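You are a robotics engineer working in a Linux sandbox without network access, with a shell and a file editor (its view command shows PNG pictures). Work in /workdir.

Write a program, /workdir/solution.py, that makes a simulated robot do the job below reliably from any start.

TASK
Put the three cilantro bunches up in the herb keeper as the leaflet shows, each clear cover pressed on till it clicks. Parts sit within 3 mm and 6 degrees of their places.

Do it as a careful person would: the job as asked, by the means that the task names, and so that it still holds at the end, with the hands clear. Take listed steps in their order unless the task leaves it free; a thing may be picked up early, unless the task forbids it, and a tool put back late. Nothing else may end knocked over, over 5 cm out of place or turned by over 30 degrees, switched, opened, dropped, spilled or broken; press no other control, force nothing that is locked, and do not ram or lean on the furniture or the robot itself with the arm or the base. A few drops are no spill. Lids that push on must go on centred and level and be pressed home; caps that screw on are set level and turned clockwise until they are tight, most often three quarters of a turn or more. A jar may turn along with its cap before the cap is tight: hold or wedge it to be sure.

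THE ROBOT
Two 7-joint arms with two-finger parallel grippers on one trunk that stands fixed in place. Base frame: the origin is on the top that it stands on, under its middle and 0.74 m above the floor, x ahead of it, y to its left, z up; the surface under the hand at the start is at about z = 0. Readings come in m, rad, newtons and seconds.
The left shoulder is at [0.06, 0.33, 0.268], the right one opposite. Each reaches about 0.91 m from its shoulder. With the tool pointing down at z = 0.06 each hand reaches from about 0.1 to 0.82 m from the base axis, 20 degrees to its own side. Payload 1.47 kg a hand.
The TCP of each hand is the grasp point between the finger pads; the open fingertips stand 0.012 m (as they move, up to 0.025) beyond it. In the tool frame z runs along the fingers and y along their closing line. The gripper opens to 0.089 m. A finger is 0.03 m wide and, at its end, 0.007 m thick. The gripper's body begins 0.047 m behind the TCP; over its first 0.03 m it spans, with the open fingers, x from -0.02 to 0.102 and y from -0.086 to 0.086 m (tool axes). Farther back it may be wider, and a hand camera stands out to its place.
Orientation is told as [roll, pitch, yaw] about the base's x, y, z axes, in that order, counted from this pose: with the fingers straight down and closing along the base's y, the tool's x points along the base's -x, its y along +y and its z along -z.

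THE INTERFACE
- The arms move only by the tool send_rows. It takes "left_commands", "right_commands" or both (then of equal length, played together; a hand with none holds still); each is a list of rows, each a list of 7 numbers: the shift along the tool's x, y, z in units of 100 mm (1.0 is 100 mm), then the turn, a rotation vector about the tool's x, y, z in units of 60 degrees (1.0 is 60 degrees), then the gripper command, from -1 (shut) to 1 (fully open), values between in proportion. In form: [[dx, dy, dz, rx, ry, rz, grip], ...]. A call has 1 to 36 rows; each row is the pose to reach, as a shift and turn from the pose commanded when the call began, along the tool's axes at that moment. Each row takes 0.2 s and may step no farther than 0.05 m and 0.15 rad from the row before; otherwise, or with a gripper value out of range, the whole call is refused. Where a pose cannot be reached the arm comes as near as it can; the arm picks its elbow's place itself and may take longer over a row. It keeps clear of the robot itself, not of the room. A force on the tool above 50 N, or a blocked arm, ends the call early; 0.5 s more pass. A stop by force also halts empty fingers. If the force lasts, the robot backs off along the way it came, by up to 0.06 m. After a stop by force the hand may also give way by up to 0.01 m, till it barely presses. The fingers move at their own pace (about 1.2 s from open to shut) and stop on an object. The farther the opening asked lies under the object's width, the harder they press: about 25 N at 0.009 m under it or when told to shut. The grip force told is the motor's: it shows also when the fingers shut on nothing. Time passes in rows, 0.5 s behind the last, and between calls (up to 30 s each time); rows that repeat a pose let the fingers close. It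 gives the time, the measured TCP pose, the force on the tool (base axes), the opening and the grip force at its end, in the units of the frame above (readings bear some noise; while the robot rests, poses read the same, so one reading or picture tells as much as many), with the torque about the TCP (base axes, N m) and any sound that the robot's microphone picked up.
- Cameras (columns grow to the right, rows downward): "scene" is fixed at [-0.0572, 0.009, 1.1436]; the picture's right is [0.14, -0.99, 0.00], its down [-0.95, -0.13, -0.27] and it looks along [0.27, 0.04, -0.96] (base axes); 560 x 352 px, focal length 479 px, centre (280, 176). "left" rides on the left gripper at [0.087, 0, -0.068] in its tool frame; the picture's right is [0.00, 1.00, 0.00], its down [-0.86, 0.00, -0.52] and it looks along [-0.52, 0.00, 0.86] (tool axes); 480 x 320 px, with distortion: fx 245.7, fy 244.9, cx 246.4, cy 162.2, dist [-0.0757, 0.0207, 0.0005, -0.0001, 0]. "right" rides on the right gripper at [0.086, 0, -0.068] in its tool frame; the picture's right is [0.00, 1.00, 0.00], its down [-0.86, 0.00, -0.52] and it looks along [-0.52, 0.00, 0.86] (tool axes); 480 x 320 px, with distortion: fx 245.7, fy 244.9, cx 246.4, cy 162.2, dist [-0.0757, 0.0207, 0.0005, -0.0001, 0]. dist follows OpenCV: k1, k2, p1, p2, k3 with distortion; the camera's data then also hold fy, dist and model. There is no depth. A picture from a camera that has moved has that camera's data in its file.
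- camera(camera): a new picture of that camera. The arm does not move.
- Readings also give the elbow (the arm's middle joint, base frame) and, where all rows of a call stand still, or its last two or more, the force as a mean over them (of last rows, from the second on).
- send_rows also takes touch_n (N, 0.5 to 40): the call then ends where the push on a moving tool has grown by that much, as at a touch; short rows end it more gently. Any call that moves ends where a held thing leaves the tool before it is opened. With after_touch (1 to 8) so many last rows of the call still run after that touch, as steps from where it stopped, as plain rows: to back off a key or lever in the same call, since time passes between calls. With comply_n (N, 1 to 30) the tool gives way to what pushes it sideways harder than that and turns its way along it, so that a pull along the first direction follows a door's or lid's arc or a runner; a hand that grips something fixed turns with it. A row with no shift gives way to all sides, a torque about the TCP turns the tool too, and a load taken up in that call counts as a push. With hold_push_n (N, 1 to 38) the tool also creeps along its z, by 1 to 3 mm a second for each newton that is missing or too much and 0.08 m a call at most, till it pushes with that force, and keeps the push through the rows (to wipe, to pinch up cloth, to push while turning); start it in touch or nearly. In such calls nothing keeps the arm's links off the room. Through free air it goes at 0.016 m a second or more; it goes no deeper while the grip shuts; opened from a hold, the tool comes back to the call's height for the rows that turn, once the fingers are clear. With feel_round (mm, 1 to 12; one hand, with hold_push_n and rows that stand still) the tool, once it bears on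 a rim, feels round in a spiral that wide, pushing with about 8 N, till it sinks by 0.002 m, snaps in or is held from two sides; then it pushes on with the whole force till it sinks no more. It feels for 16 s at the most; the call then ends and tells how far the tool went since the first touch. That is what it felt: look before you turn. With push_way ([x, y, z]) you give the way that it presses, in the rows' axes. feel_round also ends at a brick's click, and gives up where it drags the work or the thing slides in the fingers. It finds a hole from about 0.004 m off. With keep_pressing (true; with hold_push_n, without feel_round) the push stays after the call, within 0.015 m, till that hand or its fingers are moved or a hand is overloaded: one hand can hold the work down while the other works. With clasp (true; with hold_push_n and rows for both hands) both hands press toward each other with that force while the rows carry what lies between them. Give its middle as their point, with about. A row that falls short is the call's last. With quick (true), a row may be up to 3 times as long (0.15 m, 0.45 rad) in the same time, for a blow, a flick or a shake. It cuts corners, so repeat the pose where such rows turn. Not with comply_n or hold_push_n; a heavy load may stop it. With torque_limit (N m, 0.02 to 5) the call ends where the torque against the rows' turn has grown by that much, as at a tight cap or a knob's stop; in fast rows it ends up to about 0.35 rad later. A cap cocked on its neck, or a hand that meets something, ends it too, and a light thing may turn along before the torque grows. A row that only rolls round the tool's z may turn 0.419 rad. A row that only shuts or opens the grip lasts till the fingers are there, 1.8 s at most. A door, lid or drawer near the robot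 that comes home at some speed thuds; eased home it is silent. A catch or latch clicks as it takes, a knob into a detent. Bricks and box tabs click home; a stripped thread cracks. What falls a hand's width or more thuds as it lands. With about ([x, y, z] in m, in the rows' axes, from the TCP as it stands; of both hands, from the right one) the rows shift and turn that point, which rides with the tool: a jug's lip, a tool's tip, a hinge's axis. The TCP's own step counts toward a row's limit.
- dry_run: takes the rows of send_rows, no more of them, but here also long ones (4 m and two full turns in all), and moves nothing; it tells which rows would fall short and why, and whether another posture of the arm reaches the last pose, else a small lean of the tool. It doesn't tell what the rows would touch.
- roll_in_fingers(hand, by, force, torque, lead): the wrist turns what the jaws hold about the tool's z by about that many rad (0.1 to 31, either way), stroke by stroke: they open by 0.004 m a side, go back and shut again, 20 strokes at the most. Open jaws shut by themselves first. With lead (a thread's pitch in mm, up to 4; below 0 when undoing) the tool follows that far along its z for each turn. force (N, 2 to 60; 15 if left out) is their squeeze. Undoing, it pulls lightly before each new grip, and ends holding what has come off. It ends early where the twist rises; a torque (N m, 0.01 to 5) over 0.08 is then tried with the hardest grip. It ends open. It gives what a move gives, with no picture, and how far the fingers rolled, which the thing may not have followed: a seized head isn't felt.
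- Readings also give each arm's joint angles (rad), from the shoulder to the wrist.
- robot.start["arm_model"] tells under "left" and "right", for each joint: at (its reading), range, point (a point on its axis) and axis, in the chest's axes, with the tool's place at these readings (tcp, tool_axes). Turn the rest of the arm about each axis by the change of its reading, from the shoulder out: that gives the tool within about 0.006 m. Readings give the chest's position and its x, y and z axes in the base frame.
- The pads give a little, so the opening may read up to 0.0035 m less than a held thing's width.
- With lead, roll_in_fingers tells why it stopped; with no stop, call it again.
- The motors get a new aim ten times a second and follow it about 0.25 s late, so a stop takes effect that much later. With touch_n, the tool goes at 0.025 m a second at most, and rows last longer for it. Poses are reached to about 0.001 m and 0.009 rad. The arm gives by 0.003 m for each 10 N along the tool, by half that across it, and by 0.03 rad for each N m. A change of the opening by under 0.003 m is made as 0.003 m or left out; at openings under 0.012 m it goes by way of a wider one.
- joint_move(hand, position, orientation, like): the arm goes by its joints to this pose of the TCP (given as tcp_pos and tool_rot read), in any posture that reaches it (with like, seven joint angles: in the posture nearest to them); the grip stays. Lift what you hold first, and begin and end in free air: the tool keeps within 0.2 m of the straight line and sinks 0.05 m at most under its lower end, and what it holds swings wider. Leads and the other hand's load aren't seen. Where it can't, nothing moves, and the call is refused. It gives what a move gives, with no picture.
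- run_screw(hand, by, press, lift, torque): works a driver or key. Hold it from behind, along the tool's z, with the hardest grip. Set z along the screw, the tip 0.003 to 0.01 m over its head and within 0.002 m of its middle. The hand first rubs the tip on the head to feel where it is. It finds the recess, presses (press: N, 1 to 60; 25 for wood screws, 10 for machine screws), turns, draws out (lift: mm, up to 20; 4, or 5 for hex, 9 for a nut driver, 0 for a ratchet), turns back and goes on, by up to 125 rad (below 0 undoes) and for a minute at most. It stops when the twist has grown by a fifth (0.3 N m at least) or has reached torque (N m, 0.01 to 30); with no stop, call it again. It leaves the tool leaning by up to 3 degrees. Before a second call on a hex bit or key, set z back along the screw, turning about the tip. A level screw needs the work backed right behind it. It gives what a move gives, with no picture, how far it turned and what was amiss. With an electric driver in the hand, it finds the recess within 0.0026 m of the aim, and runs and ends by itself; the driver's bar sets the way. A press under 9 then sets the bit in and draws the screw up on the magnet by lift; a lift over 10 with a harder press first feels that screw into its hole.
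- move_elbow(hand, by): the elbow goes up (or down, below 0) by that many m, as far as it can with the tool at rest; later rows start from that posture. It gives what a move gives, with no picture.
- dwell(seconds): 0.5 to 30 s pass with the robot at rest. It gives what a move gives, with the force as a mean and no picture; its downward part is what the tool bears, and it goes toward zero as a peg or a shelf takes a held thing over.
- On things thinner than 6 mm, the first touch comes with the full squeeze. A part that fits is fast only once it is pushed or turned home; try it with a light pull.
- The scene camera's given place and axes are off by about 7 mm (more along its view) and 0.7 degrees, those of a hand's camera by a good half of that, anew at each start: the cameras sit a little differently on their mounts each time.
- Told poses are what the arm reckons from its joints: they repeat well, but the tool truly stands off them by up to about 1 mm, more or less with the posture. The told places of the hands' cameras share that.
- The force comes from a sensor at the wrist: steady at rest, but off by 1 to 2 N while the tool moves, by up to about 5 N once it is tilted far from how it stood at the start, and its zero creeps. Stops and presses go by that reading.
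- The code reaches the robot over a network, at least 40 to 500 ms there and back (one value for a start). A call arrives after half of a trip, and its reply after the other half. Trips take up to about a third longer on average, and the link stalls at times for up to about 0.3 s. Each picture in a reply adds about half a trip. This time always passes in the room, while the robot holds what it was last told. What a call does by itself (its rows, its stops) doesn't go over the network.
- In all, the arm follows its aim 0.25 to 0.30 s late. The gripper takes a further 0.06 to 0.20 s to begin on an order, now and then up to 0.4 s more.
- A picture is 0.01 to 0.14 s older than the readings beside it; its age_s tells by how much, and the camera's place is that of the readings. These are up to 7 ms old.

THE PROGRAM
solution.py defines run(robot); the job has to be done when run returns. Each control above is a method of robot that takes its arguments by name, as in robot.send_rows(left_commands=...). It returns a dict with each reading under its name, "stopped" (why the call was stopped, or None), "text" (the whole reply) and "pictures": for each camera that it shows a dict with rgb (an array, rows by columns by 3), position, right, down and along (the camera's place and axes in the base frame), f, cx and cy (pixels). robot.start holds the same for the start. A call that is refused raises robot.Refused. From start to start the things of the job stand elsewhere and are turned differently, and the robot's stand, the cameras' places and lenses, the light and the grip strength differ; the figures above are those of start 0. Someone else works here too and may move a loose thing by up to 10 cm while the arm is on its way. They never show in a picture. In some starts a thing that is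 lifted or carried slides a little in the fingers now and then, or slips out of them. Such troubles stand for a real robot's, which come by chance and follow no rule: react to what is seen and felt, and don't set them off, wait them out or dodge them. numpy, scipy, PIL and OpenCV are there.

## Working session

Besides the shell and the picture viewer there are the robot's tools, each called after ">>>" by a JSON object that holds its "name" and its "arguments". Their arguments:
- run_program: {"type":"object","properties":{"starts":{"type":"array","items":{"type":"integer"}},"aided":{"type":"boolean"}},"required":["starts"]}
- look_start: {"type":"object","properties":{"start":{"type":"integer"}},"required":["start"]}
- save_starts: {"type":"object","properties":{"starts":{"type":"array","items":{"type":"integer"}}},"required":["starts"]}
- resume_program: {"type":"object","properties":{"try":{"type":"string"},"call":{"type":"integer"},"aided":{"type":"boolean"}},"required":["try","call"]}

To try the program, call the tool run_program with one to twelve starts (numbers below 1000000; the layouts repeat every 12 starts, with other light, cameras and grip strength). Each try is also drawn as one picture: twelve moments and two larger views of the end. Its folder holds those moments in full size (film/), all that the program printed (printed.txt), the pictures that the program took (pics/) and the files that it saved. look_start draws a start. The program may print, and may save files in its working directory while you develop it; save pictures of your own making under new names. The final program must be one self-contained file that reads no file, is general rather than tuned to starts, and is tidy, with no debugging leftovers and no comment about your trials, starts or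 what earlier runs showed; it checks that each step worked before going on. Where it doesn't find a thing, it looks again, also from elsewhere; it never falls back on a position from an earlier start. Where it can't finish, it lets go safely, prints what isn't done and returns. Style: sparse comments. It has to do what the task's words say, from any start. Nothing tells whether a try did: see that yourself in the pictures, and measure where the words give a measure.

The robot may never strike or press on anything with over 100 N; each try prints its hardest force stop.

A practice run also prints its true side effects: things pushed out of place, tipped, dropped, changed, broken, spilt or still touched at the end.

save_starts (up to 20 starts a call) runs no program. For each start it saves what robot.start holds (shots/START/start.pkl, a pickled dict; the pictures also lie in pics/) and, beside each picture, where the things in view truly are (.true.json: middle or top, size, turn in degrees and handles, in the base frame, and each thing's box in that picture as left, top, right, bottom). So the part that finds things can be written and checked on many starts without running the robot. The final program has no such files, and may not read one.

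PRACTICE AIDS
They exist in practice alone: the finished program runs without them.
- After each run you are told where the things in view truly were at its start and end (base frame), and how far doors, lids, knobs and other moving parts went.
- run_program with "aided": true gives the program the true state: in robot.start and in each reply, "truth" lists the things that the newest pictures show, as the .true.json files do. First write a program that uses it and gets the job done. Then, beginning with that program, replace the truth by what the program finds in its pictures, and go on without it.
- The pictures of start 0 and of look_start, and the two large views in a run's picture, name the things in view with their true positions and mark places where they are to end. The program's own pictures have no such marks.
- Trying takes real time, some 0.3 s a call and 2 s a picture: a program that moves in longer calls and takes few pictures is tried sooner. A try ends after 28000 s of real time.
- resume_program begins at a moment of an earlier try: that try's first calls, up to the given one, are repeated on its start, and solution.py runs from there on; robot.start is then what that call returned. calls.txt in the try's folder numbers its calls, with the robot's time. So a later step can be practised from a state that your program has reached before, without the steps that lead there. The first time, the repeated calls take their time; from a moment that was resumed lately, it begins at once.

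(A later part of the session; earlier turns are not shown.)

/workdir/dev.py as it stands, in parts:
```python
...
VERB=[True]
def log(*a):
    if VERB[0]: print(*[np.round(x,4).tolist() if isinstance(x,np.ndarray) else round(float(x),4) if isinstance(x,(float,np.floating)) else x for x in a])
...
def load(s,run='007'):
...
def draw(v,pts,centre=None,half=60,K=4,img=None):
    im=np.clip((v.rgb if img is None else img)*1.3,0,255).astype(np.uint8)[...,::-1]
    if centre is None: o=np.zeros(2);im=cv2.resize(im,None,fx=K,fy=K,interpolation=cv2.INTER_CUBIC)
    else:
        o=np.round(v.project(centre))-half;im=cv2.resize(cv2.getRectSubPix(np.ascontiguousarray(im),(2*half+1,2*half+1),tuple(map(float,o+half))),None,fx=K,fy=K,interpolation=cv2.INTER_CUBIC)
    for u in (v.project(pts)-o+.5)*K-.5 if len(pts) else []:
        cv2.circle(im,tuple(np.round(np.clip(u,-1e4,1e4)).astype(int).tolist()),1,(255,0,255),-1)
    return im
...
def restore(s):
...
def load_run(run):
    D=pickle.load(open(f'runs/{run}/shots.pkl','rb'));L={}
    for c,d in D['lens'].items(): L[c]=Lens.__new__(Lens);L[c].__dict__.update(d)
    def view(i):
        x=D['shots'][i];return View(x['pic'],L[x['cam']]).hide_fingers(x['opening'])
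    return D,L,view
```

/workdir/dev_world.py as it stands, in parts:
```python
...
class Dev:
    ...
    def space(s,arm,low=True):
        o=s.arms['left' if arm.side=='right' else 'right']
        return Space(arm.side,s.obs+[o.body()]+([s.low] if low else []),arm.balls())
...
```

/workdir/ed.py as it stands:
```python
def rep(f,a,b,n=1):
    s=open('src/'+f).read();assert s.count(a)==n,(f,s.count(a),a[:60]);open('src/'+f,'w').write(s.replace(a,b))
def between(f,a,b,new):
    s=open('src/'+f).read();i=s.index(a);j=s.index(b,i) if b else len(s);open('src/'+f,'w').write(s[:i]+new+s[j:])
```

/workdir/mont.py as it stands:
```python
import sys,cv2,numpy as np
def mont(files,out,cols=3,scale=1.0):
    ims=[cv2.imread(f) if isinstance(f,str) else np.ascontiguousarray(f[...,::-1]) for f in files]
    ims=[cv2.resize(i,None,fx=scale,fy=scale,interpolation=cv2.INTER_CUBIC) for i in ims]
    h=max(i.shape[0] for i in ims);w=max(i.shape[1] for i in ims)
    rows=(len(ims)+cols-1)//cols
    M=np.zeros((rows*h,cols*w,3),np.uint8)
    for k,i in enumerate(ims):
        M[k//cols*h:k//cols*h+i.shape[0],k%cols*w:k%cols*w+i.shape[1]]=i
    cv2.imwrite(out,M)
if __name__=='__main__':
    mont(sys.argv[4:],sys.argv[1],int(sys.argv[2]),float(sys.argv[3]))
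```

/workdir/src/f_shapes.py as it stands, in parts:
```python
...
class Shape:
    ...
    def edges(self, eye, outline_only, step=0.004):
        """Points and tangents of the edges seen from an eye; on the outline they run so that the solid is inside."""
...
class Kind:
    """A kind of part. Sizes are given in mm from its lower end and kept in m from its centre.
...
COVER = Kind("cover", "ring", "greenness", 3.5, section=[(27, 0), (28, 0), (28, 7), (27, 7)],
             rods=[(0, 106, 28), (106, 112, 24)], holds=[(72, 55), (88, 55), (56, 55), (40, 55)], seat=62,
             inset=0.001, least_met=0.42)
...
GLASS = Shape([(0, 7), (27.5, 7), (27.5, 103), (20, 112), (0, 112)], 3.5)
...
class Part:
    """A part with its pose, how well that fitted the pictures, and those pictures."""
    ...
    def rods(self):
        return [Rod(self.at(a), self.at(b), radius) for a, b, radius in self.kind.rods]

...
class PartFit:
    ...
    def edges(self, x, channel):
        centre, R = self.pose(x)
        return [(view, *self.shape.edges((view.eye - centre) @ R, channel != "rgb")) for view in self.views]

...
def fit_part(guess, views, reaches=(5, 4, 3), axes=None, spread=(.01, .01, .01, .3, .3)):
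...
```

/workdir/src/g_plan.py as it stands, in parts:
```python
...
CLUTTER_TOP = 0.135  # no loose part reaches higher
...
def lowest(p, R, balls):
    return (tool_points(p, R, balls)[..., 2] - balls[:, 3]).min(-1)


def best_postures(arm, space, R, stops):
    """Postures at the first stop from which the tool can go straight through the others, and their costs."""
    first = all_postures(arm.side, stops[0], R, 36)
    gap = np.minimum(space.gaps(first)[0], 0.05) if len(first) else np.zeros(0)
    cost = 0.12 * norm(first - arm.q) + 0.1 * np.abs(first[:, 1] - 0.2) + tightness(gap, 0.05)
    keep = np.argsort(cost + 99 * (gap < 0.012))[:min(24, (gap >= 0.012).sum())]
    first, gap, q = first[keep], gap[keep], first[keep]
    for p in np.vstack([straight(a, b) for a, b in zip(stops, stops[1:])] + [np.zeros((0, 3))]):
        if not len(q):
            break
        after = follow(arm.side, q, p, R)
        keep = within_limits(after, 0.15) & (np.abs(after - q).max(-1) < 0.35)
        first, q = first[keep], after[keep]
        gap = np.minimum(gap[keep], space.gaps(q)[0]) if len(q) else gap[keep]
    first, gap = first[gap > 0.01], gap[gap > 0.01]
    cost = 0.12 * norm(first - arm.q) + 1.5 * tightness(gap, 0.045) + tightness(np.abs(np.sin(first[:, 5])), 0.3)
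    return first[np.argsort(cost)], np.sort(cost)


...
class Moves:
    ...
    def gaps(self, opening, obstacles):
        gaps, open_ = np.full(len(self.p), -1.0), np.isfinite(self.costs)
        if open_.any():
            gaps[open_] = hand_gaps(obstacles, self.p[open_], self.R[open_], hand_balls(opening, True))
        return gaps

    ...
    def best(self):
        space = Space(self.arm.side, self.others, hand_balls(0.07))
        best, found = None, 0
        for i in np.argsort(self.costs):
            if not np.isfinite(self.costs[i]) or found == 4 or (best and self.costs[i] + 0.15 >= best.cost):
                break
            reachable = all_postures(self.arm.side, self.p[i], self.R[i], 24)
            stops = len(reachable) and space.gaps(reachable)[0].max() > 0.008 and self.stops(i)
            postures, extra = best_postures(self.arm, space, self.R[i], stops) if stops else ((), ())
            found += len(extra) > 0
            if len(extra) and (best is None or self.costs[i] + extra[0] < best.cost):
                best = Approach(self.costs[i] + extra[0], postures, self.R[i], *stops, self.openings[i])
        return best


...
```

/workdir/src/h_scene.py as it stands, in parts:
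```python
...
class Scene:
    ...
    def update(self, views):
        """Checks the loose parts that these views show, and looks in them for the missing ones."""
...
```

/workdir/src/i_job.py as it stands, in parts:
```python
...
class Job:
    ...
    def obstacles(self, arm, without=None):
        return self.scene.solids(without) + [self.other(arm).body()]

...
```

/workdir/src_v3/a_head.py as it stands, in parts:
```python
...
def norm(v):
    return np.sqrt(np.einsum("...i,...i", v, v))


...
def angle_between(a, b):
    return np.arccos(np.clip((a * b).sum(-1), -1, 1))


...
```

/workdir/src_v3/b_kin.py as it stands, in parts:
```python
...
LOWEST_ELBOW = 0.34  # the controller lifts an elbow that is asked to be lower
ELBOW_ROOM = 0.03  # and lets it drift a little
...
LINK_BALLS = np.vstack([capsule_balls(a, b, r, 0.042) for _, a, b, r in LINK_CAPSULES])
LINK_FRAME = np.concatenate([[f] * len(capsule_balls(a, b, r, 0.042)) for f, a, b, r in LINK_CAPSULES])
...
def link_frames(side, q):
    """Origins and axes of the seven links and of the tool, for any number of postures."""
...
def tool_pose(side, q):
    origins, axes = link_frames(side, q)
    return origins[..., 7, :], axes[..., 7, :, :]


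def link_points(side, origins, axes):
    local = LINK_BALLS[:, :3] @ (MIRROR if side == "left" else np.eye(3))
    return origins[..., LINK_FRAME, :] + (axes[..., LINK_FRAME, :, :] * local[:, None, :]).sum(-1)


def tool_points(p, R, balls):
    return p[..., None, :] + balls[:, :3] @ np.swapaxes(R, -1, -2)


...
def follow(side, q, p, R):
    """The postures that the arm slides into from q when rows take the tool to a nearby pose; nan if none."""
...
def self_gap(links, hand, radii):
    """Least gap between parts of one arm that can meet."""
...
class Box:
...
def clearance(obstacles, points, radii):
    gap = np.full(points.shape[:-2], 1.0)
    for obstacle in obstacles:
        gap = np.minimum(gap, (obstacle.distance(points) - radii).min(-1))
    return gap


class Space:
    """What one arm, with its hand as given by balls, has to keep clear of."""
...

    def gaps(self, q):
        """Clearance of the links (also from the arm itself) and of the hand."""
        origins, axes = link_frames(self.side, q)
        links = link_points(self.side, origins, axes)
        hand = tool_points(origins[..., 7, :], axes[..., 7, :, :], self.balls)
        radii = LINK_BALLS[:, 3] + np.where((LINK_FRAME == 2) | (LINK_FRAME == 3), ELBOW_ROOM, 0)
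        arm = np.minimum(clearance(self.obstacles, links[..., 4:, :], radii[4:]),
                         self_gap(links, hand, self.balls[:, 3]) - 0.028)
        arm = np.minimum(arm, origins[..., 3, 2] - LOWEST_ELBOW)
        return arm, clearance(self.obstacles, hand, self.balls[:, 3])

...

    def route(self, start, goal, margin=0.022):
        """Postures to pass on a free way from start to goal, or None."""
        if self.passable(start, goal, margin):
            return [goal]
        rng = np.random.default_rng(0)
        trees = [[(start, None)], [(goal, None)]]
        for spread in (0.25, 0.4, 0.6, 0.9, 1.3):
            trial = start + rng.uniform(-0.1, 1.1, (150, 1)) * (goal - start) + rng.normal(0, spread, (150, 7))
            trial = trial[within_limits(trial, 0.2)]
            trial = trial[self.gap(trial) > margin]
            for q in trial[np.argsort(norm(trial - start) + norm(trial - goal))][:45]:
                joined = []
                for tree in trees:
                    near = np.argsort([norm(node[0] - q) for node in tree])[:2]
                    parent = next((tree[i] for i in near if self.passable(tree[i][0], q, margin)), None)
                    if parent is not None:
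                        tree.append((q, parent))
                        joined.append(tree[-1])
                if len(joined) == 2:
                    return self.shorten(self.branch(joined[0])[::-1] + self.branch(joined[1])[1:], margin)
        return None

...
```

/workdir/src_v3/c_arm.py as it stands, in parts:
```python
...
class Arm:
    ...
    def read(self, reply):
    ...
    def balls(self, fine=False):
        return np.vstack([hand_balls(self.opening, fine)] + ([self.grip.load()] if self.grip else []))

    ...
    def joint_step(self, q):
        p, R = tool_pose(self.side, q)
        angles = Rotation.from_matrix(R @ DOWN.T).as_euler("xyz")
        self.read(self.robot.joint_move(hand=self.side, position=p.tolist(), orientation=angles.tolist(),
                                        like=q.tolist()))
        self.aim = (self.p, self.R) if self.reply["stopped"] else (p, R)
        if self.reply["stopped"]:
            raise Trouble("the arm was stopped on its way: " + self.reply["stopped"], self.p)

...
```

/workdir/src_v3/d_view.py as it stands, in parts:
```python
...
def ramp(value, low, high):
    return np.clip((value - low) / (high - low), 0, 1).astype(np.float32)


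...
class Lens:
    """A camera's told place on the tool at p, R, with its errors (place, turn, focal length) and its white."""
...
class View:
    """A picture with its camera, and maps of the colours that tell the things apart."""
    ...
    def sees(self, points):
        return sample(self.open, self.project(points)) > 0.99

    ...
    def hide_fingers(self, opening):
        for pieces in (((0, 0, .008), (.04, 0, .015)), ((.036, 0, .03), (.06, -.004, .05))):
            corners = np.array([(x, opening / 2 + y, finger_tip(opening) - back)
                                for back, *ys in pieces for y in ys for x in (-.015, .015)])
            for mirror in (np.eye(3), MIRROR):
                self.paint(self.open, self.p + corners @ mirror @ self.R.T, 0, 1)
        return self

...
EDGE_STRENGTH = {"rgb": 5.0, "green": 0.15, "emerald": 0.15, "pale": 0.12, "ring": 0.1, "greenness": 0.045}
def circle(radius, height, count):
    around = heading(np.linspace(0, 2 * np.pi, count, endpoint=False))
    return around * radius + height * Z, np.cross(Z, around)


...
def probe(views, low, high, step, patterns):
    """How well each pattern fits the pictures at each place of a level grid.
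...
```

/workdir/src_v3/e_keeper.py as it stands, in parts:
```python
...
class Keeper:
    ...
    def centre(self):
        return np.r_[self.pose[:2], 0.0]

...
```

```bash
cd /workdir; cat > t2.py <<'E'
exec(open('dev.py').read())
D,L,view=load_run('024_start18')
j=restore(D['snaps'][10]);S=D['shots']
a=j.right;a.q=np.array(S[119]['q']['right']);a.p,a.R=tool_pose('right',a.q);a.lens=L['right']
j.left.q=np.array(S[121]['q']['left']);j.left.p,j.left.R=tool_pose('left',j.left.q)
print(a.p,a.R)
p=np.array([0.3431,0.0144,0.1396]);a.q=follow('right',a.q,p,a.R)
end=p-.06*a.R[:,2];a.q=follow('right',a.q,end,a.R);a.p=end;a.opening=.069
j.scene.slots[0].append(COVER);j.scene.loose=j.scene.loose[1:] if norm(j.scene.loose[0].centre[:2]-[.463,-.233])<.01 else [p for p in j.scene.loose if norm(p.centre[:2]-[.463,-.233])>.01]
goal=np.array(S[121]['q']['right']);print(a.q,goal)
obst=j.obstacles(a);balls=a.balls(fine=True)
floor=min(CLUTTER_TOP,lowest(a.p,a.R,balls),lowest(*tool_pose('right',goal),balls))-.024
sp=Space('right',obst+[Box((0,0,0),np.eye(3),(2,2,floor))],balls);way=sp.route(a.q,goal);print(way)
q=a.q;cov=j.scene.goal(COVER,0).rods()
for w in way:
    Q=np.linspace(q,w,25);P,R=tool_pose('right',Q)
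    g=clearance(cov,tool_points(P,R,balls),balls[:,3])
    for i in range(0,25,2): print(P[i],round(g[i]*1000,1))
    q=w
E
python3 t2.py
```

```text
[0.343  0.0144 0.285 ] [[-0.5343  0.3459  0.7713]
 [ 0.2002  0.9383 -0.2821]
 [-0.8213  0.0036 -0.5705]]
[-0.4683 -0.3435  1.8148  2.3139 -0.7469  1.0289 -0.9569] [-0.688 -0.667  0.457  2.827 -0.024  0.539 -0.304]
[array([-0.5799, -0.3006,  0.503 ,  2.337 , -0.4099,  0.6844, -0.6559]), array([-0.688, -0.667,  0.457,  2.827, -0.024,  0.539, -0.304])]
[0.2968 0.0313 0.1738] 22.8
[0.3328 0.0104 0.1836] -0.2
[ 0.3668 -0.014   0.1935] 15.6
[ 0.3986 -0.0418  0.2033] 3.0
[ 0.4278 -0.0728  0.2132] 13.7
[ 0.4541 -0.107   0.2229] 39.6
[ 0.4773 -0.144   0.2324] 80.7
[ 0.497  -0.1838  0.2416] 127.4
[ 0.5129 -0.226   0.2505] 176.8
[ 0.5248 -0.2704  0.2589] 227.2
[ 0.5322 -0.3166  0.2667] 278.4
[ 0.535  -0.3643  0.2739] 326.1
[ 0.5328 -0.4131  0.2804] 366.3
[ 0.5328 -0.4131  0.2804] 366.3
[ 0.5214 -0.4168  0.2737] 362.9
[ 0.51   -0.4207  0.2671] 360.0
[ 0.4986 -0.4246  0.2604] 357.5
[ 0.4871 -0.4287  0.2537] 355.6
[ 0.4756 -0.4328  0.2469] 354.1
[ 0.4641 -0.4369  0.2401] 353.2
[ 0.4525 -0.4412  0.2333] 352.8
[ 0.4409 -0.4454  0.2265] 352.9
[ 0.4293 -0.4497  0.2196] 353.6
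[ 0.4176 -0.4541  0.2127] 354.7
[ 0.4059 -0.4584  0.2058] 356.4
[ 0.3941 -0.4628  0.1988] 358.6
```

```bash
cd /workdir; cat >> t2.py <<'E'
print(sp.gaps(a.q), link_frames('right',a.q)[0][3], sp.gaps(goal))
E
python3 t2.py | tail -1
```

```text
(np.float64(-0.010818687477894912), np.float64(0.02283280835699364)) [-0.0157 -0.2346  0.5396] (np.float64(0.07339325124787605), np.float64(0.06052199249148632))
```

```bash
cd /workdir; cp -r src src_v4
cat > p1.py <<'E'
from ed import *
between('b_kin.py','    def gaps(self, q):','    def route(', '''    def all_gaps(self, q):
        """Clearances of the links (also from the arm itself) and of the hand, one for each obstacle."""
        origins, axes = link_frames(self.side, q)
        links = link_points(self.side, origins, axes)
        hand = tool_points(origins[..., 7, :], axes[..., 7, :, :], self.balls)
        radii = LINK_BALLS[:, 3] + np.where((LINK_FRAME == 2) | (LINK_FRAME == 3), ELBOW_ROOM, 0)
        arm = [clearance([obstacle], links[..., 4:, :], radii[4:]) for obstacle in self.obstacles]
        arm += [self_gap(links, hand, self.balls[:, 3]) - 0.028, origins[..., 3, 2] - LOWEST_ELBOW]
        return np.array(arm), np.array([clearance([obstacle], hand, self.balls[:, 3]) for obstacle in self.obstacles])

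    def arm_gap(self, q):
        return self.all_gaps(q)[0].min(0)

    def gap(self, q):
        return np.concatenate(self.all_gaps(q)).min(0)

    def passable(self, a, b, margin):
        """Whether the straight way in joint space is free; near its ends it may be as tight as they are."""
        length = np.abs(b - a).max()
        share = np.linspace(0, 1, int(length / 0.03) + 3)
        gap = np.concatenate(self.all_gaps(a + share[:, None] * (b - a)))
        ends = np.minimum(gap[:, :1] + 0.04 * length * share, gap[:, -1:] + 0.04 * length * (1 - share)) - 0.002
        return bool((gap >= np.minimum(margin, ends)).all())

''')
rep('g_plan.py','np.minimum(space.gaps(first)[0], 0.05)','np.minimum(space.arm_gap(first), 0.05)')
rep('g_plan.py','space.gaps(q)[0])','space.arm_gap(q))')
rep('g_plan.py','space.gaps(reachable)[0].max()','space.arm_gap(reachable).max()')
E
python3 p1.py; sed -i 's/^print(sp.gaps.*/A,H=sp.all_gaps(a.q);print(A.argmin(),A.min(),[type(o).__name__ for o in sp.obstacles][A.argmin()] if A.argmin()<len(H) else "self")/' t2.py; python3 t2.py | tail -32 | awk 'NR%2==0'; grep -n "gaps(" src/*.py sim.py held.py | grep -v "hand_gaps\|self.gaps"
```

```text
 [ 0.2002  0.9383 -0.2821]
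[-0.4683 -0.3435  1.8148  2.3139 -0.7469  1.0289 -0.9569] [-0.688 -0.667  0.457  2.827 -0.024  0.539 -0.304]
[0.2968 0.0313 0.1738] 22.8
[0.3276 0.0432 0.2323] 33.1
[0.3598 0.0417 0.2884] 82.2
[0.3923 0.0293 0.3411] 133.9
[0.4239 0.0083 0.3902] 185.4
[ 0.4537 -0.0197  0.4359] 238.8
[ 0.4806 -0.0532  0.4784] 292.9
[ 0.4947 -0.076   0.452 ] 275.1
[ 0.5153 -0.1361  0.4002] 256.1
[ 0.5207 -0.2104  0.3514] 261.6
[ 0.5073 -0.2909  0.3058] 275.6
[ 0.4742 -0.3687  0.2626] 305.2
[ 0.4241 -0.4356  0.2202] 340.6
7 -0.010818687477894912 Rod
src/b_kin.py:212:    def all_gaps(self, q):
src/b_kin.py:223:        return self.all_gaps(q)[0].min(0)
src/b_kin.py:226:        return np.concatenate(self.all_gaps(q)).min(0)
src/b_kin.py:232:        gap = np.concatenate(self.all_gaps(a + share[:, None] * (b - a)))
src/g_plan.py:131:    def gaps(self, opening, obstacles):
```

```bash
cd /workdir; cat > t3.py <<'E'
exec(open('dev.py').read())
import os
out=[]
for run in sorted(glob.glob('runs/01[5-9]_*')+glob.glob('runs/02*_start*')):
    if not os.path.exists(run+'/shots.pkl'): continue
    try: D,L,view=load_run(run[5:])
    except Exception as e: continue
    cs={}
    for i,x in enumerate(D['shots']):
        for t in x['truth'] or []:
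            if t['name']=='clear cover' and t['tilt']<3 and t['centre'][2]<.08: cs.setdefault(tuple(t['centre']),[]).append(i)
    for c,I in cs.items(): print(run,c,len(I),I[:14])
E
python3 t3.py; ls runs | grep 019
```

```text
runs/015_start1 (0.58, -0.193, 0.056) 580 [150, 151, 152, 153, 154, 155, 156, 157, 158, 159, 160, 161, 162, 163]
runs/015_start7 (0.447, -0.377, 0.066) 88 [0, 1, 2, 3, 4, 5, 6, 7, 8, 9, 10, 11, 12, 13]
runs/015_start7 (0.435, -0.466, 0.066) 462 [0, 1, 2, 3, 4, 5, 6, 7, 8, 9, 10, 11, 12, 13]
runs/019_start8 (0.45, -0.454, 0.066) 70 [0, 1, 2, 3, 4, 5, 6, 7, 8, 9, 10, 11, 12, 13]
runs/024_start18 (0.581, -0.37, 0.056) 62 [64, 65, 67, 68, 69, 70, 71, 72, 75, 83, 85, 86, 87, 88]
runs/024_start20 (0.45, -0.454, 0.066) 103 [0, 1, 2, 3, 4, 5, 6, 7, 8, 9, 10, 11, 12, 13]
runs/024_start23 (0.58, -0.351, 0.056) 27 [67, 68, 69, 70, 71, 72, 73, 74, 75, 76, 77, 78, 79, 80]
runs/024_start23 (0.563, -0.334, 0.056) 18 [94, 95, 96, 97, 98, 99, 100, 101, 102, 103, 104, 105, 106, 107]
019_start0
019_start10
019_start11
019_start3
019_start4
019_start6
019_start8
019_start9
```

```bash
cd /workdir; cat > t4.py <<'E'
exec(open('dev.py').read())
cases=[('015_start1',(0.58,-0.193,0.056)),('015_start7',(0.447,-0.377,0.066)),('019_start8',(0.45,-0.454,0.066)),('024_start18',(0.581,-0.37,0.056)),('024_start20',(0.45,-0.454,0.066)),('024_start23',(0.58,-0.351,0.056))]
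ims=[]
for run,c in cases:
    D,L,view=load_run(run);c=np.array(c);ring=c-0.0525*Z;n=0
    I=[i for i,x in enumerate(D['shots']) if any(t['name']=='clear cover' and norm(np.array(t['centre'])-c)<.002 for t in x['truth'] or [])]
    I=[i for i in I[:60] if norm(np.array(D['shots'][i]['pic']['position'])-c)<.36]
    I=[i for i in I if view(i).sees(ring) and view(i).sees(c+.05*Z)][:5]
    for i in I:
        v=view(i);pts=GLASS.edges(v.eye-ring,True,.008)[0]+ring
        ims.append(draw(v,pts,c,62,3)[...,::-1])
    ims+= [ims[-1]*0]*(5-len(I))
mont(ims,'v/a.png',5,1)
E
python3 t4.py
```

```text
(no output)
```

View /workdir/v/a.png

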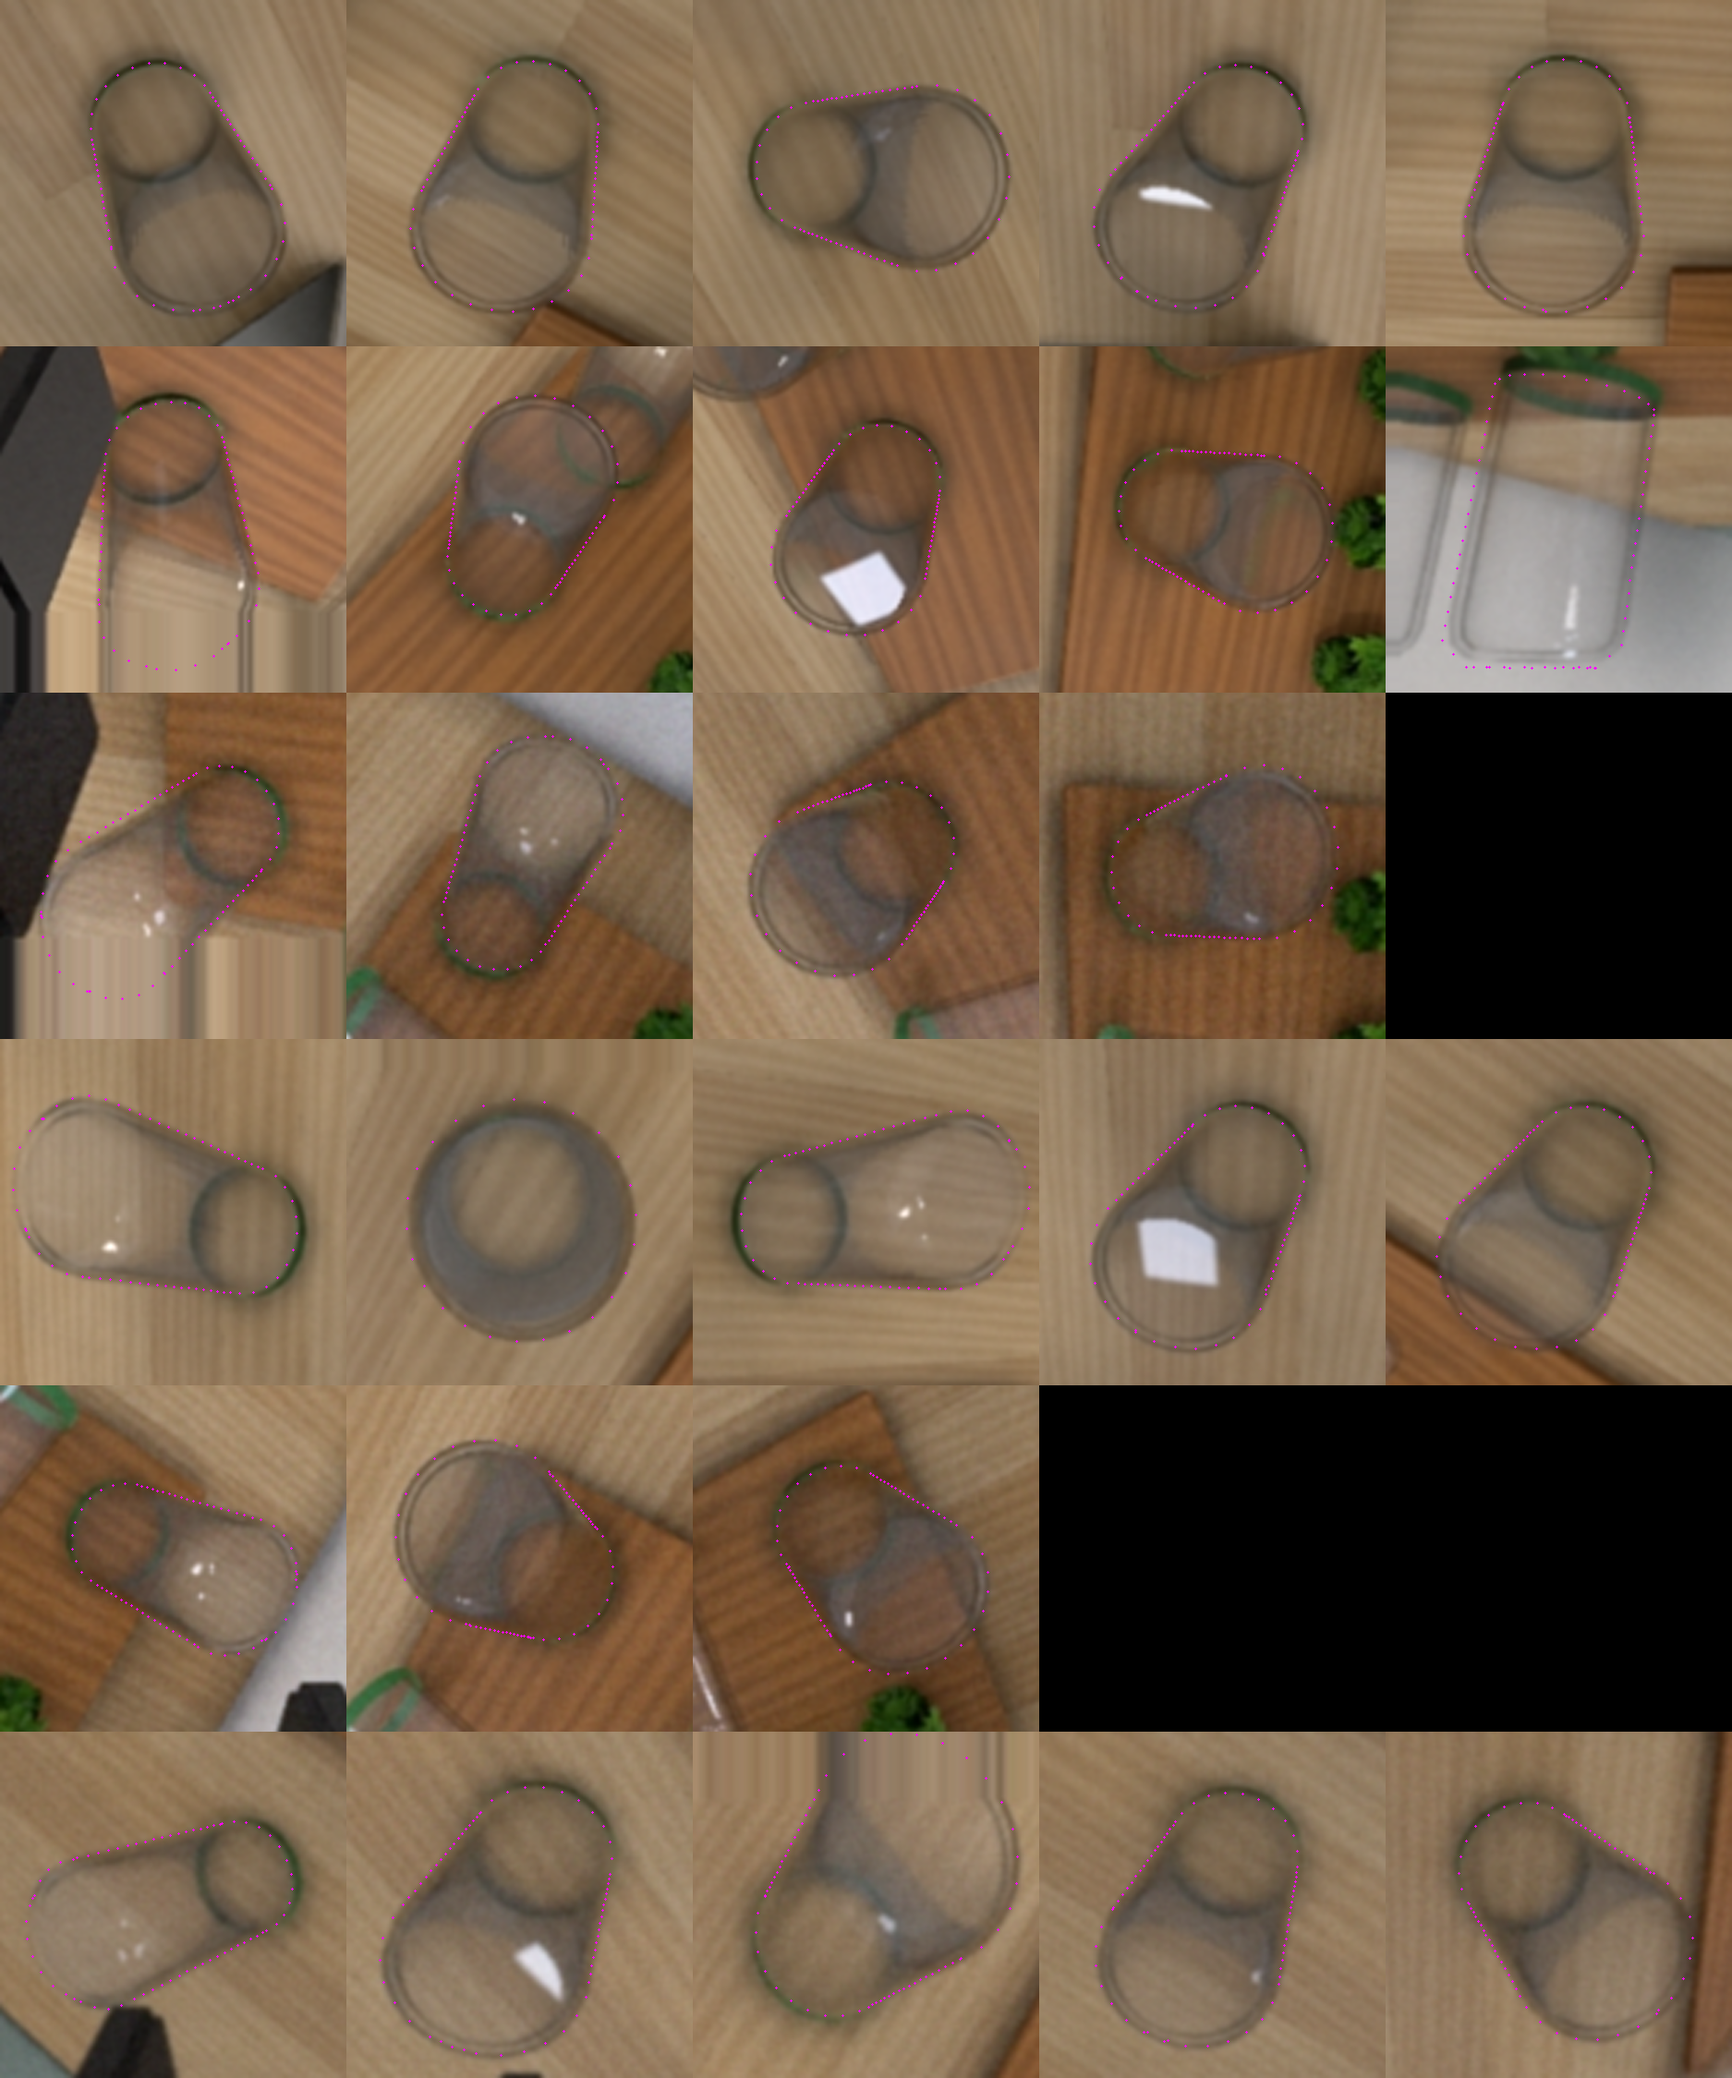

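```bash
cd /workdir; cat > t5.py <<'E'
exec(open('dev.py').read())
VERB[0]=False
cases=[('015_start1',(0.58,-0.193,0.056)),('015_start7',(0.447,-0.377,0.066)),('015_start7',(0.435,-0.466,0.066)),('019_start8',(0.45,-0.454,0.066)),('024_start18',(0.581,-0.37,0.056)),('024_start20',(0.45,-0.454,0.066)),('024_start23',(0.58,-0.351,0.056))]
out=[]
for run,c in cases:
    D,L,view=load_run(run);c=np.array(c);ring=c-0.0525*Z
    I=[i for i,x in enumerate(D['shots']) if any(t['name']=='clear cover' and norm(np.array(t['centre'])-c)<.002 for t in x['truth'] or [])]
    I=[i for i in I[:110] if norm(np.array(D['shots'][i]['pic']['position'])-c)<.42 and D['shots'][i]['opening']>.085]
    I=[i for i in I if view(i).sees(ring)]
    T=[[i,j,k] for i,j,k in zip(I,I[1:],I[2:]) if k==i+2][::3][:5]+[[i,j] for i,j in zip(I,I[1:]) if j==i+1][::4][:2]
    for t in T: out.append((run,ring,[(D['shots'][i]['pic'],L[D['shots'][i]['cam']].__dict__,D['shots'][i]['opening']) for i in t],t))
pickle.dump(out,open('standing.pkl','wb'));print(len(out))
E
python3 t5.py
cat > t6.py <<'E'
exec(open('dev.py').read())
VERB[0]=False
def mk(p,d,o):
    l=Lens.__new__(Lens);l.__dict__.update(d);v=View(p,l).hide_fingers(o)
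    g=np.log(cv2.GaussianBlur(v.raw[...,:2].mean(-1),(0,0),.7)+3)
    v.shade=-g
    v.lined=ramp(cv2.morphologyEx(g,cv2.MORPH_BLACKHAT,cv2.getStructuringElement(cv2.MORPH_ELLIPSE,(9,9))),.04,.16)
    return v
C=[(r,c,[mk(*x) for x in V],t) for r,c,V,t in pickle.load(open('standing.pkl','rb'))]
EDGE_STRENGTH['shade']=.035
if __name__=='__main__':
  for sec in ([(0,0),(28,0),(28,7),(27.5,8),(27.5,103),(20,112),(0,112)],[(0,0),(28,0),(27.5,104),(25.5,109.5),(20,112),(0,112)],[(0,0),(28,0),(27.2,104),(25,109),(20,112),(0,112)],[(0,0),(28,0),(27.5,102),(25,108.5),(19,112),(0,112)]):
    K=Kind('cover','shade','shade',3.5,section=sec,rods=[(0,106,28)],holds=[(72,55)],seat=62,inset=.001)
    R=[]
    for r,c,V,t in C:
        p=fit_part(Part(K,c+[.003,-.003,0],Z),V,spread=(.01,.01,.003,.01,.01));n=fit_part(Part(K,c+[-.02,.07,0],Z),V,spread=(.01,.01,.003,.01,.01));o=fit_part(Part(COVER,c+[.003,-.003,0],Z),V)
        R.append([*(p.centre-c)*1000,p.met,n.met,o.met,norm(o.centre-c)*1000,np.degrees(angle_between(o.axis,Z))])
    R=np.array(R);print(np.median(R,0),R.std(0),R[:,3].min(),R[:,4].max())
  for (r,c,V,t),x in zip(C,R): print(r,t,x.round(2))
E
python3 t6.py
```

```text
18
[-0.1576  0.6411  0.7174  0.5956  0.0993  0.435   2.0315  1.9721] [1.1003 0.6951 1.0383 0.0939 0.061  0.119  0.965  1.7184] 0.46231602061402544 0.23795964908219858
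[ 0.2958  0.0494 -1.3069  0.6261  0.0965  0.435   2.0315  1.9721] [1.2404 0.8088 0.8939 0.075  0.0588 0.119  0.965  1.7184] 0.5172358251739273 0.23723496089489943
[ 0.1215  0.358  -0.1843  0.6343  0.1076  0.435   2.0315  1.9721] [1.0877 0.7034 0.9101 0.0727 0.0588 0.119  0.965  1.7184] 0.515942649397164 0.23583733329206588
[0.1909 0.3515 0.2023 0.6216 0.1042 0.435  2.0315 1.9721] [1.0943 0.7736 0.9705 0.0793 0.0572 0.119  0.965  1.7184] 0.49751898175782516 0.23945620431837158
015_start1 [167, 168, 169] [-0.66  0.95  0.07  0.57  0.07  0.22  2.84  0.85]
015_start1 [206, 207, 208] [-0.76  0.7   0.16  0.54  0.04  0.25  3.37  1.06]
015_start1 [230, 231, 232] [-0.88 -0.    1.05  0.59  0.08  0.44  2.04  2.19]
015_start1 [167, 168] [-0.38  0.95  0.52  0.63  0.09  0.24  3.84  3.55]
015_start1 [195, 196] [-0.47  1.19 -0.51  0.76  0.06  0.33  3.6   5.75]
015_start7 [6, 7, 8] [-0.04 -0.83  0.16  0.64  0.11  0.46  1.97  4.41]
015_start7 [6, 7] [ 0.44 -0.37 -0.53  0.65  0.11  0.52  1.57  4.29]
015_start7 [7, 8, 9] [-0.21 -0.23  0.59  0.55  0.17  0.47  2.16  1.39]
015_start7 [7, 8] [-0.57 -0.01 -0.16  0.56  0.24  0.49  2.03  3.07]
019_start8 [7, 8, 9] [ 0.96 -0.29  0.25  0.5   0.13  0.41  3.17  1.64]
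019_start8 [4, 5] [2.36 1.67 1.05 0.69 0.1  0.66 3.63 0.91]
024_start18 [124, 125, 126] [ 3.25  2.12 -3.3   0.66  0.06  0.43  1.52  3.74]
024_start18 [124, 125] [ 1.7   1.56 -1.02  0.72  0.04  0.43  2.75  5.26]
024_start18 [130, 131] [0.11 0.52 1.02 0.76 0.04 0.41 1.51 1.76]
024_start20 [7, 8, 9] [ 1.05 -0.14  0.58  0.56  0.15  0.43  1.77  0.38]
024_start20 [74, 75, 76] [0.27 0.35 0.22 0.62 0.16 0.54 1.16 1.52]
024_start20 [7, 8] [0.62 0.23 0.26 0.58 0.18 0.49 0.51 5.28]
024_start20 [74, 75] [0.42 0.35 0.19 0.76 0.19 0.65 0.98 0.93]
```

```bash
cd /workdir; cat > t7.py <<'E'
__name__='x'
exec(open('t6.py').read())
def pats(w):
    P=[]
    for z in (0.004,0.012):
        P.append([("lined",circle(.028,z,24)[0],w[0]),("lined",circle(.026,z+.104,24)[0],w[1]),("lined",circle(.018,z,16)[0],w[2]),("lined",circle(.036,z+.104,24)[0],w[3]),("ring",circle(.028,z,24)[0],w[4]),("lined",circle(.036,z,24)[0],w[5]),("lined",circle(.016,z+.104,16)[0],w[6])])
    return [[t for t in p if t[2]] for p in P]
for w in ([0,0,0,0,1,0,0],[.5,.5,-.5,-.5,0,0,0],[.5,.5,-.25,-.25,0,-.25,-.25],[.5,.5,-.25,-.25,.5,-.25,-.25],[.5,.5,-.5,-.5,1,0,0]):
    R=[]
    for r,c,V,t in C:
        places,sc=probe(V,(0,-.6),(.8,.0),.004,pats(w));sc=sc.max(0);d=norm((places-c)[:,:2])
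        true=sc[d<.008].max();s=sc.copy();s[d<.03]=0;k=0
        while s.max()>true and k<30: s[norm(places-places[s.argmax()])<.022]=0;k+=1
        R.append((true,sc[d>.03].max(),k))
    R=np.array(R);print(w,'true',np.sort(R[:,0]).round(2)[::2],'false',np.sort(R[:,1]).round(2)[::3],'rank',R[:,2].astype(int))
E
python3 t7.py
```

```text
[0, 0, 0, 0, 1, 0, 0] true [0.03 0.04 0.14 0.14 0.18 0.19 0.22 0.24 0.29] false [0.17 0.21 0.21 0.24 0.26 0.59] rank [30 30 12 30 28  0  0  1  4  0  0  6  3  6  4  0  2  0]
[0.5, 0.5, -0.5, -0.5, 0, 0, 0] true [0.23 0.24 0.25 0.28 0.29 0.3  0.37 0.39 0.4 ] false [0.13 0.18 0.19 0.21 0.22 0.23] rank [0 0 0 0 0 0 0 0 1 0 0 0 0 0 0 0 0 0]
[0.5, 0.5, -0.25, -0.25, 0, -0.25, -0.25] true [0.23 0.24 0.25 0.29 0.29 0.29 0.38 0.4  0.41] false [0.12 0.14 0.16 0.18 0.19 0.22] rank [0 0 0 0 0 0 0 0 1 0 0 0 0 0 0 0 0 0]
[0.5, 0.5, -0.25, -0.25, 0.5, -0.25, -0.25] true [0.29 0.31 0.36 0.36 0.37 0.4  0.42 0.44 0.48] false [0.15 0.19 0.21 0.24 0.3  0.35] rank [0 0 0 0 0 0 0 0 1 0 0 0 0 0 0 0 0 0]
[0.5, 0.5, -0.5, -0.5, 1, 0, 0] true [0.36 0.41 0.42 0.43 0.44 0.46 0.48 0.52 0.58] false [0.22 0.26 0.29 0.36 0.4  0.58] rank [3 3 0 3 0 0 0 1 1 0 0 0 0 0 0 0 0 0]
```

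```bash
cd /workdir; grep -h "^calibrate" runs/024_*/log.txt runs/019_*/log.txt | awk '{print $NF}' | sort | head -8 | tr '\n' ' '; grep -h "^room" runs/024_*/log.txt | awk 'NR%2==0' | head -12; cat sim.py held.py | head -70
```

```text
0.3907 0.8057 0.8522 0.8553 0.858 0.8602 0.8671 0.8683 room [0.5621, 0.2876, -0.1023] 0.3558 [0.548, -0.491]
room [0.5393, 0.202, -0.1091] 0.2854 [0.5, -0.557]
room [0.6248, 0.109, 0.0974] 0.3338 [0.449, -0.605]
room [0.5839, 0.0585, -0.0235] 0.4143 [0.449, -0.605]
room [0.5463, 0.2079, 0.1351] 0.4434 [0.452, -0.593]
room [0.5912, 0.0565, -0.085] 0.3608 [0.452, -0.596]
room [0.6261, 0.1485, -0.1614] 0.4094 [0.467, -0.572]
room [0.6065, 0.2073, 0.2175] 0.3954 [0.455, -0.581]
room [0.6088, 0.1615, 0.146] 0.3743 [0.446, -0.602]
room [0.6171, 0.0832, -0.1764] 0.3854 [0.449, -0.572]
room [0.6165, 0.1246, 0.125] 0.3399 [0.434, -0.62]
exec(open('dev.py').read())
def slide(arm,p,R=None):
    R=arm.R if R is None else R
    for x in straight(arm.p,p):
        arm.q=follow(arm.side,arm.q,x,R);assert np.isfinite(arm.q).all()
    arm.p,arm.R=tool_pose(arm.side,arm.q)
def fake(j):
    def take(arm,part,grip,pick):
        arm.set_opening(pick.opening)
        if not j.travel(arm,pick.postures): raise Trouble('no way to pick')
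        slide(arm,pick.p);arm.grip=grip;arm.set_opening(grip.width);j.scene.loose.remove(part);slide(arm,pick.end)
        print('  take',arm.side,part.kind.name,part.centre.round(2),'grip %.2f pick %.2f'%(grip.cost,pick.cost),grip.held.axis.round(2),end=' ')
    def put_up(arm,slot,put):
        j.park(j.other(arm))
        if not j.travel(arm,put.postures): raise Trouble('no way to put')
        w=j.post_watcher(arm,put);slide(arm,put.p);j.scene.slots[slot].append(arm.grip.held.kind);arm.grip=None;arm.set_opening(put.opening);slide(arm,put.end)
        print('slot',slot,'put %.2f'%put.cost,put.R[:,2].round(2),'' if w else 'NO WATCHER',end=' ')
    def lay_down(arm,places):
        for place in places:
            put=Put(arm,j.obstacles(arm),place,arm.grip,.11).best()
            if put and j.travel(arm,put.postures):
                slide(arm,put.p);arm.grip=None;arm.set_opening(put.opening);slide(arm,put.end);j.scene.loose.append(place);print('LAY',place.centre.round(2),place.axis.round(1),end=' ');return
        raise Trouble('no place')
    j.take,j.put_up,j.lay_down,j.look_closely=take,put_up,lay_down,lambda k:None
    return j
def play(snap):
    j=fake(restore(snap));VERB[0]=False
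    for kind in KINDS:
        if kind is BUNCH: t=time.time();print('  runs',[round(j.scene.roll_to_edge(p),3) for p in j.scene.loose_parts(COVER)]);j.secure_cover();print('%.0fs'%(time.time()-t))
        for _ in range(6):
            if not j.scene.open_slots(kind): break
            t=time.time()
            try: j.bring(kind)
            except Trouble as e: print('TROUBLE',e);return j
            print('%.0fs'%(time.time()-t),flush=True)
    return j
if __name__=='__main__':
    for run in sys.argv[1:]:
        print(run);play(load_run(run)[0]['snaps'][0])
exec(open('dev.py').read())
import re
NAMES={'cup':'keeper cup','stem holder':'stem holder','bunch':'cilantro bunch','cover':'clear cover'}
def cases(runs,kinds):
    for run in runs:
        D,L,view=load_run(run);pics=[];grip=None
        for l in open(f'runs/{run}/log.txt'):
            m=re.match(r'take (\w+) ([a-z ]+) \[.*grip (\[.*?\]) (\[.*?\])',l)
            if m: grip=(m[1],Part(KN[m[2]],np.array(eval(m[3])),np.array(eval(m[4]))))
            if l.startswith('put '): pics=[]
            m=re.match(r'  pic (\d+)',l)
            if m: pics.append(int(m[1]))
            if l.startswith('held fits') and grip:
                side,h=grip;grip=None
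                if h.kind.name not in kinds: continue
                x=D['shots'][pics[0]];arms={c:fake_arm(c,x['q'][c],x['openings'][c]) for c in SIDES}
                v0=view(pics[0]);g=Part(h.kind,v0.p+v0.R@h.centre,v0.R@h.axis);views=[]
                j=Job.__new__(Job);j.left,j.right=arms['left'],arms['right']
                for i in pics:
                    x=D['shots'][i];a=arms[x['cam']];a.lens=L[x['cam']];a.picture=lambda x=x:x['pic'];views.append(j.view(a,g.centre))
                T=[t for t in x['truth'] if t['name']==NAMES[h.kind.name]];t=min(T,key=lambda t:norm(g.centre-t['centre']))
                yield run,pics,g,views,t
def err(p,t,R): return '%s t%.1f'%(np.round((p.at((p.kind.low+p.kind.high)/2)-t['centre'])@R*1000,1),np.degrees(angle_between(p.axis,Z)))
RUNS=[f'019_start{s}' for s in (0,3,4,6,8,9,10,11)]
```

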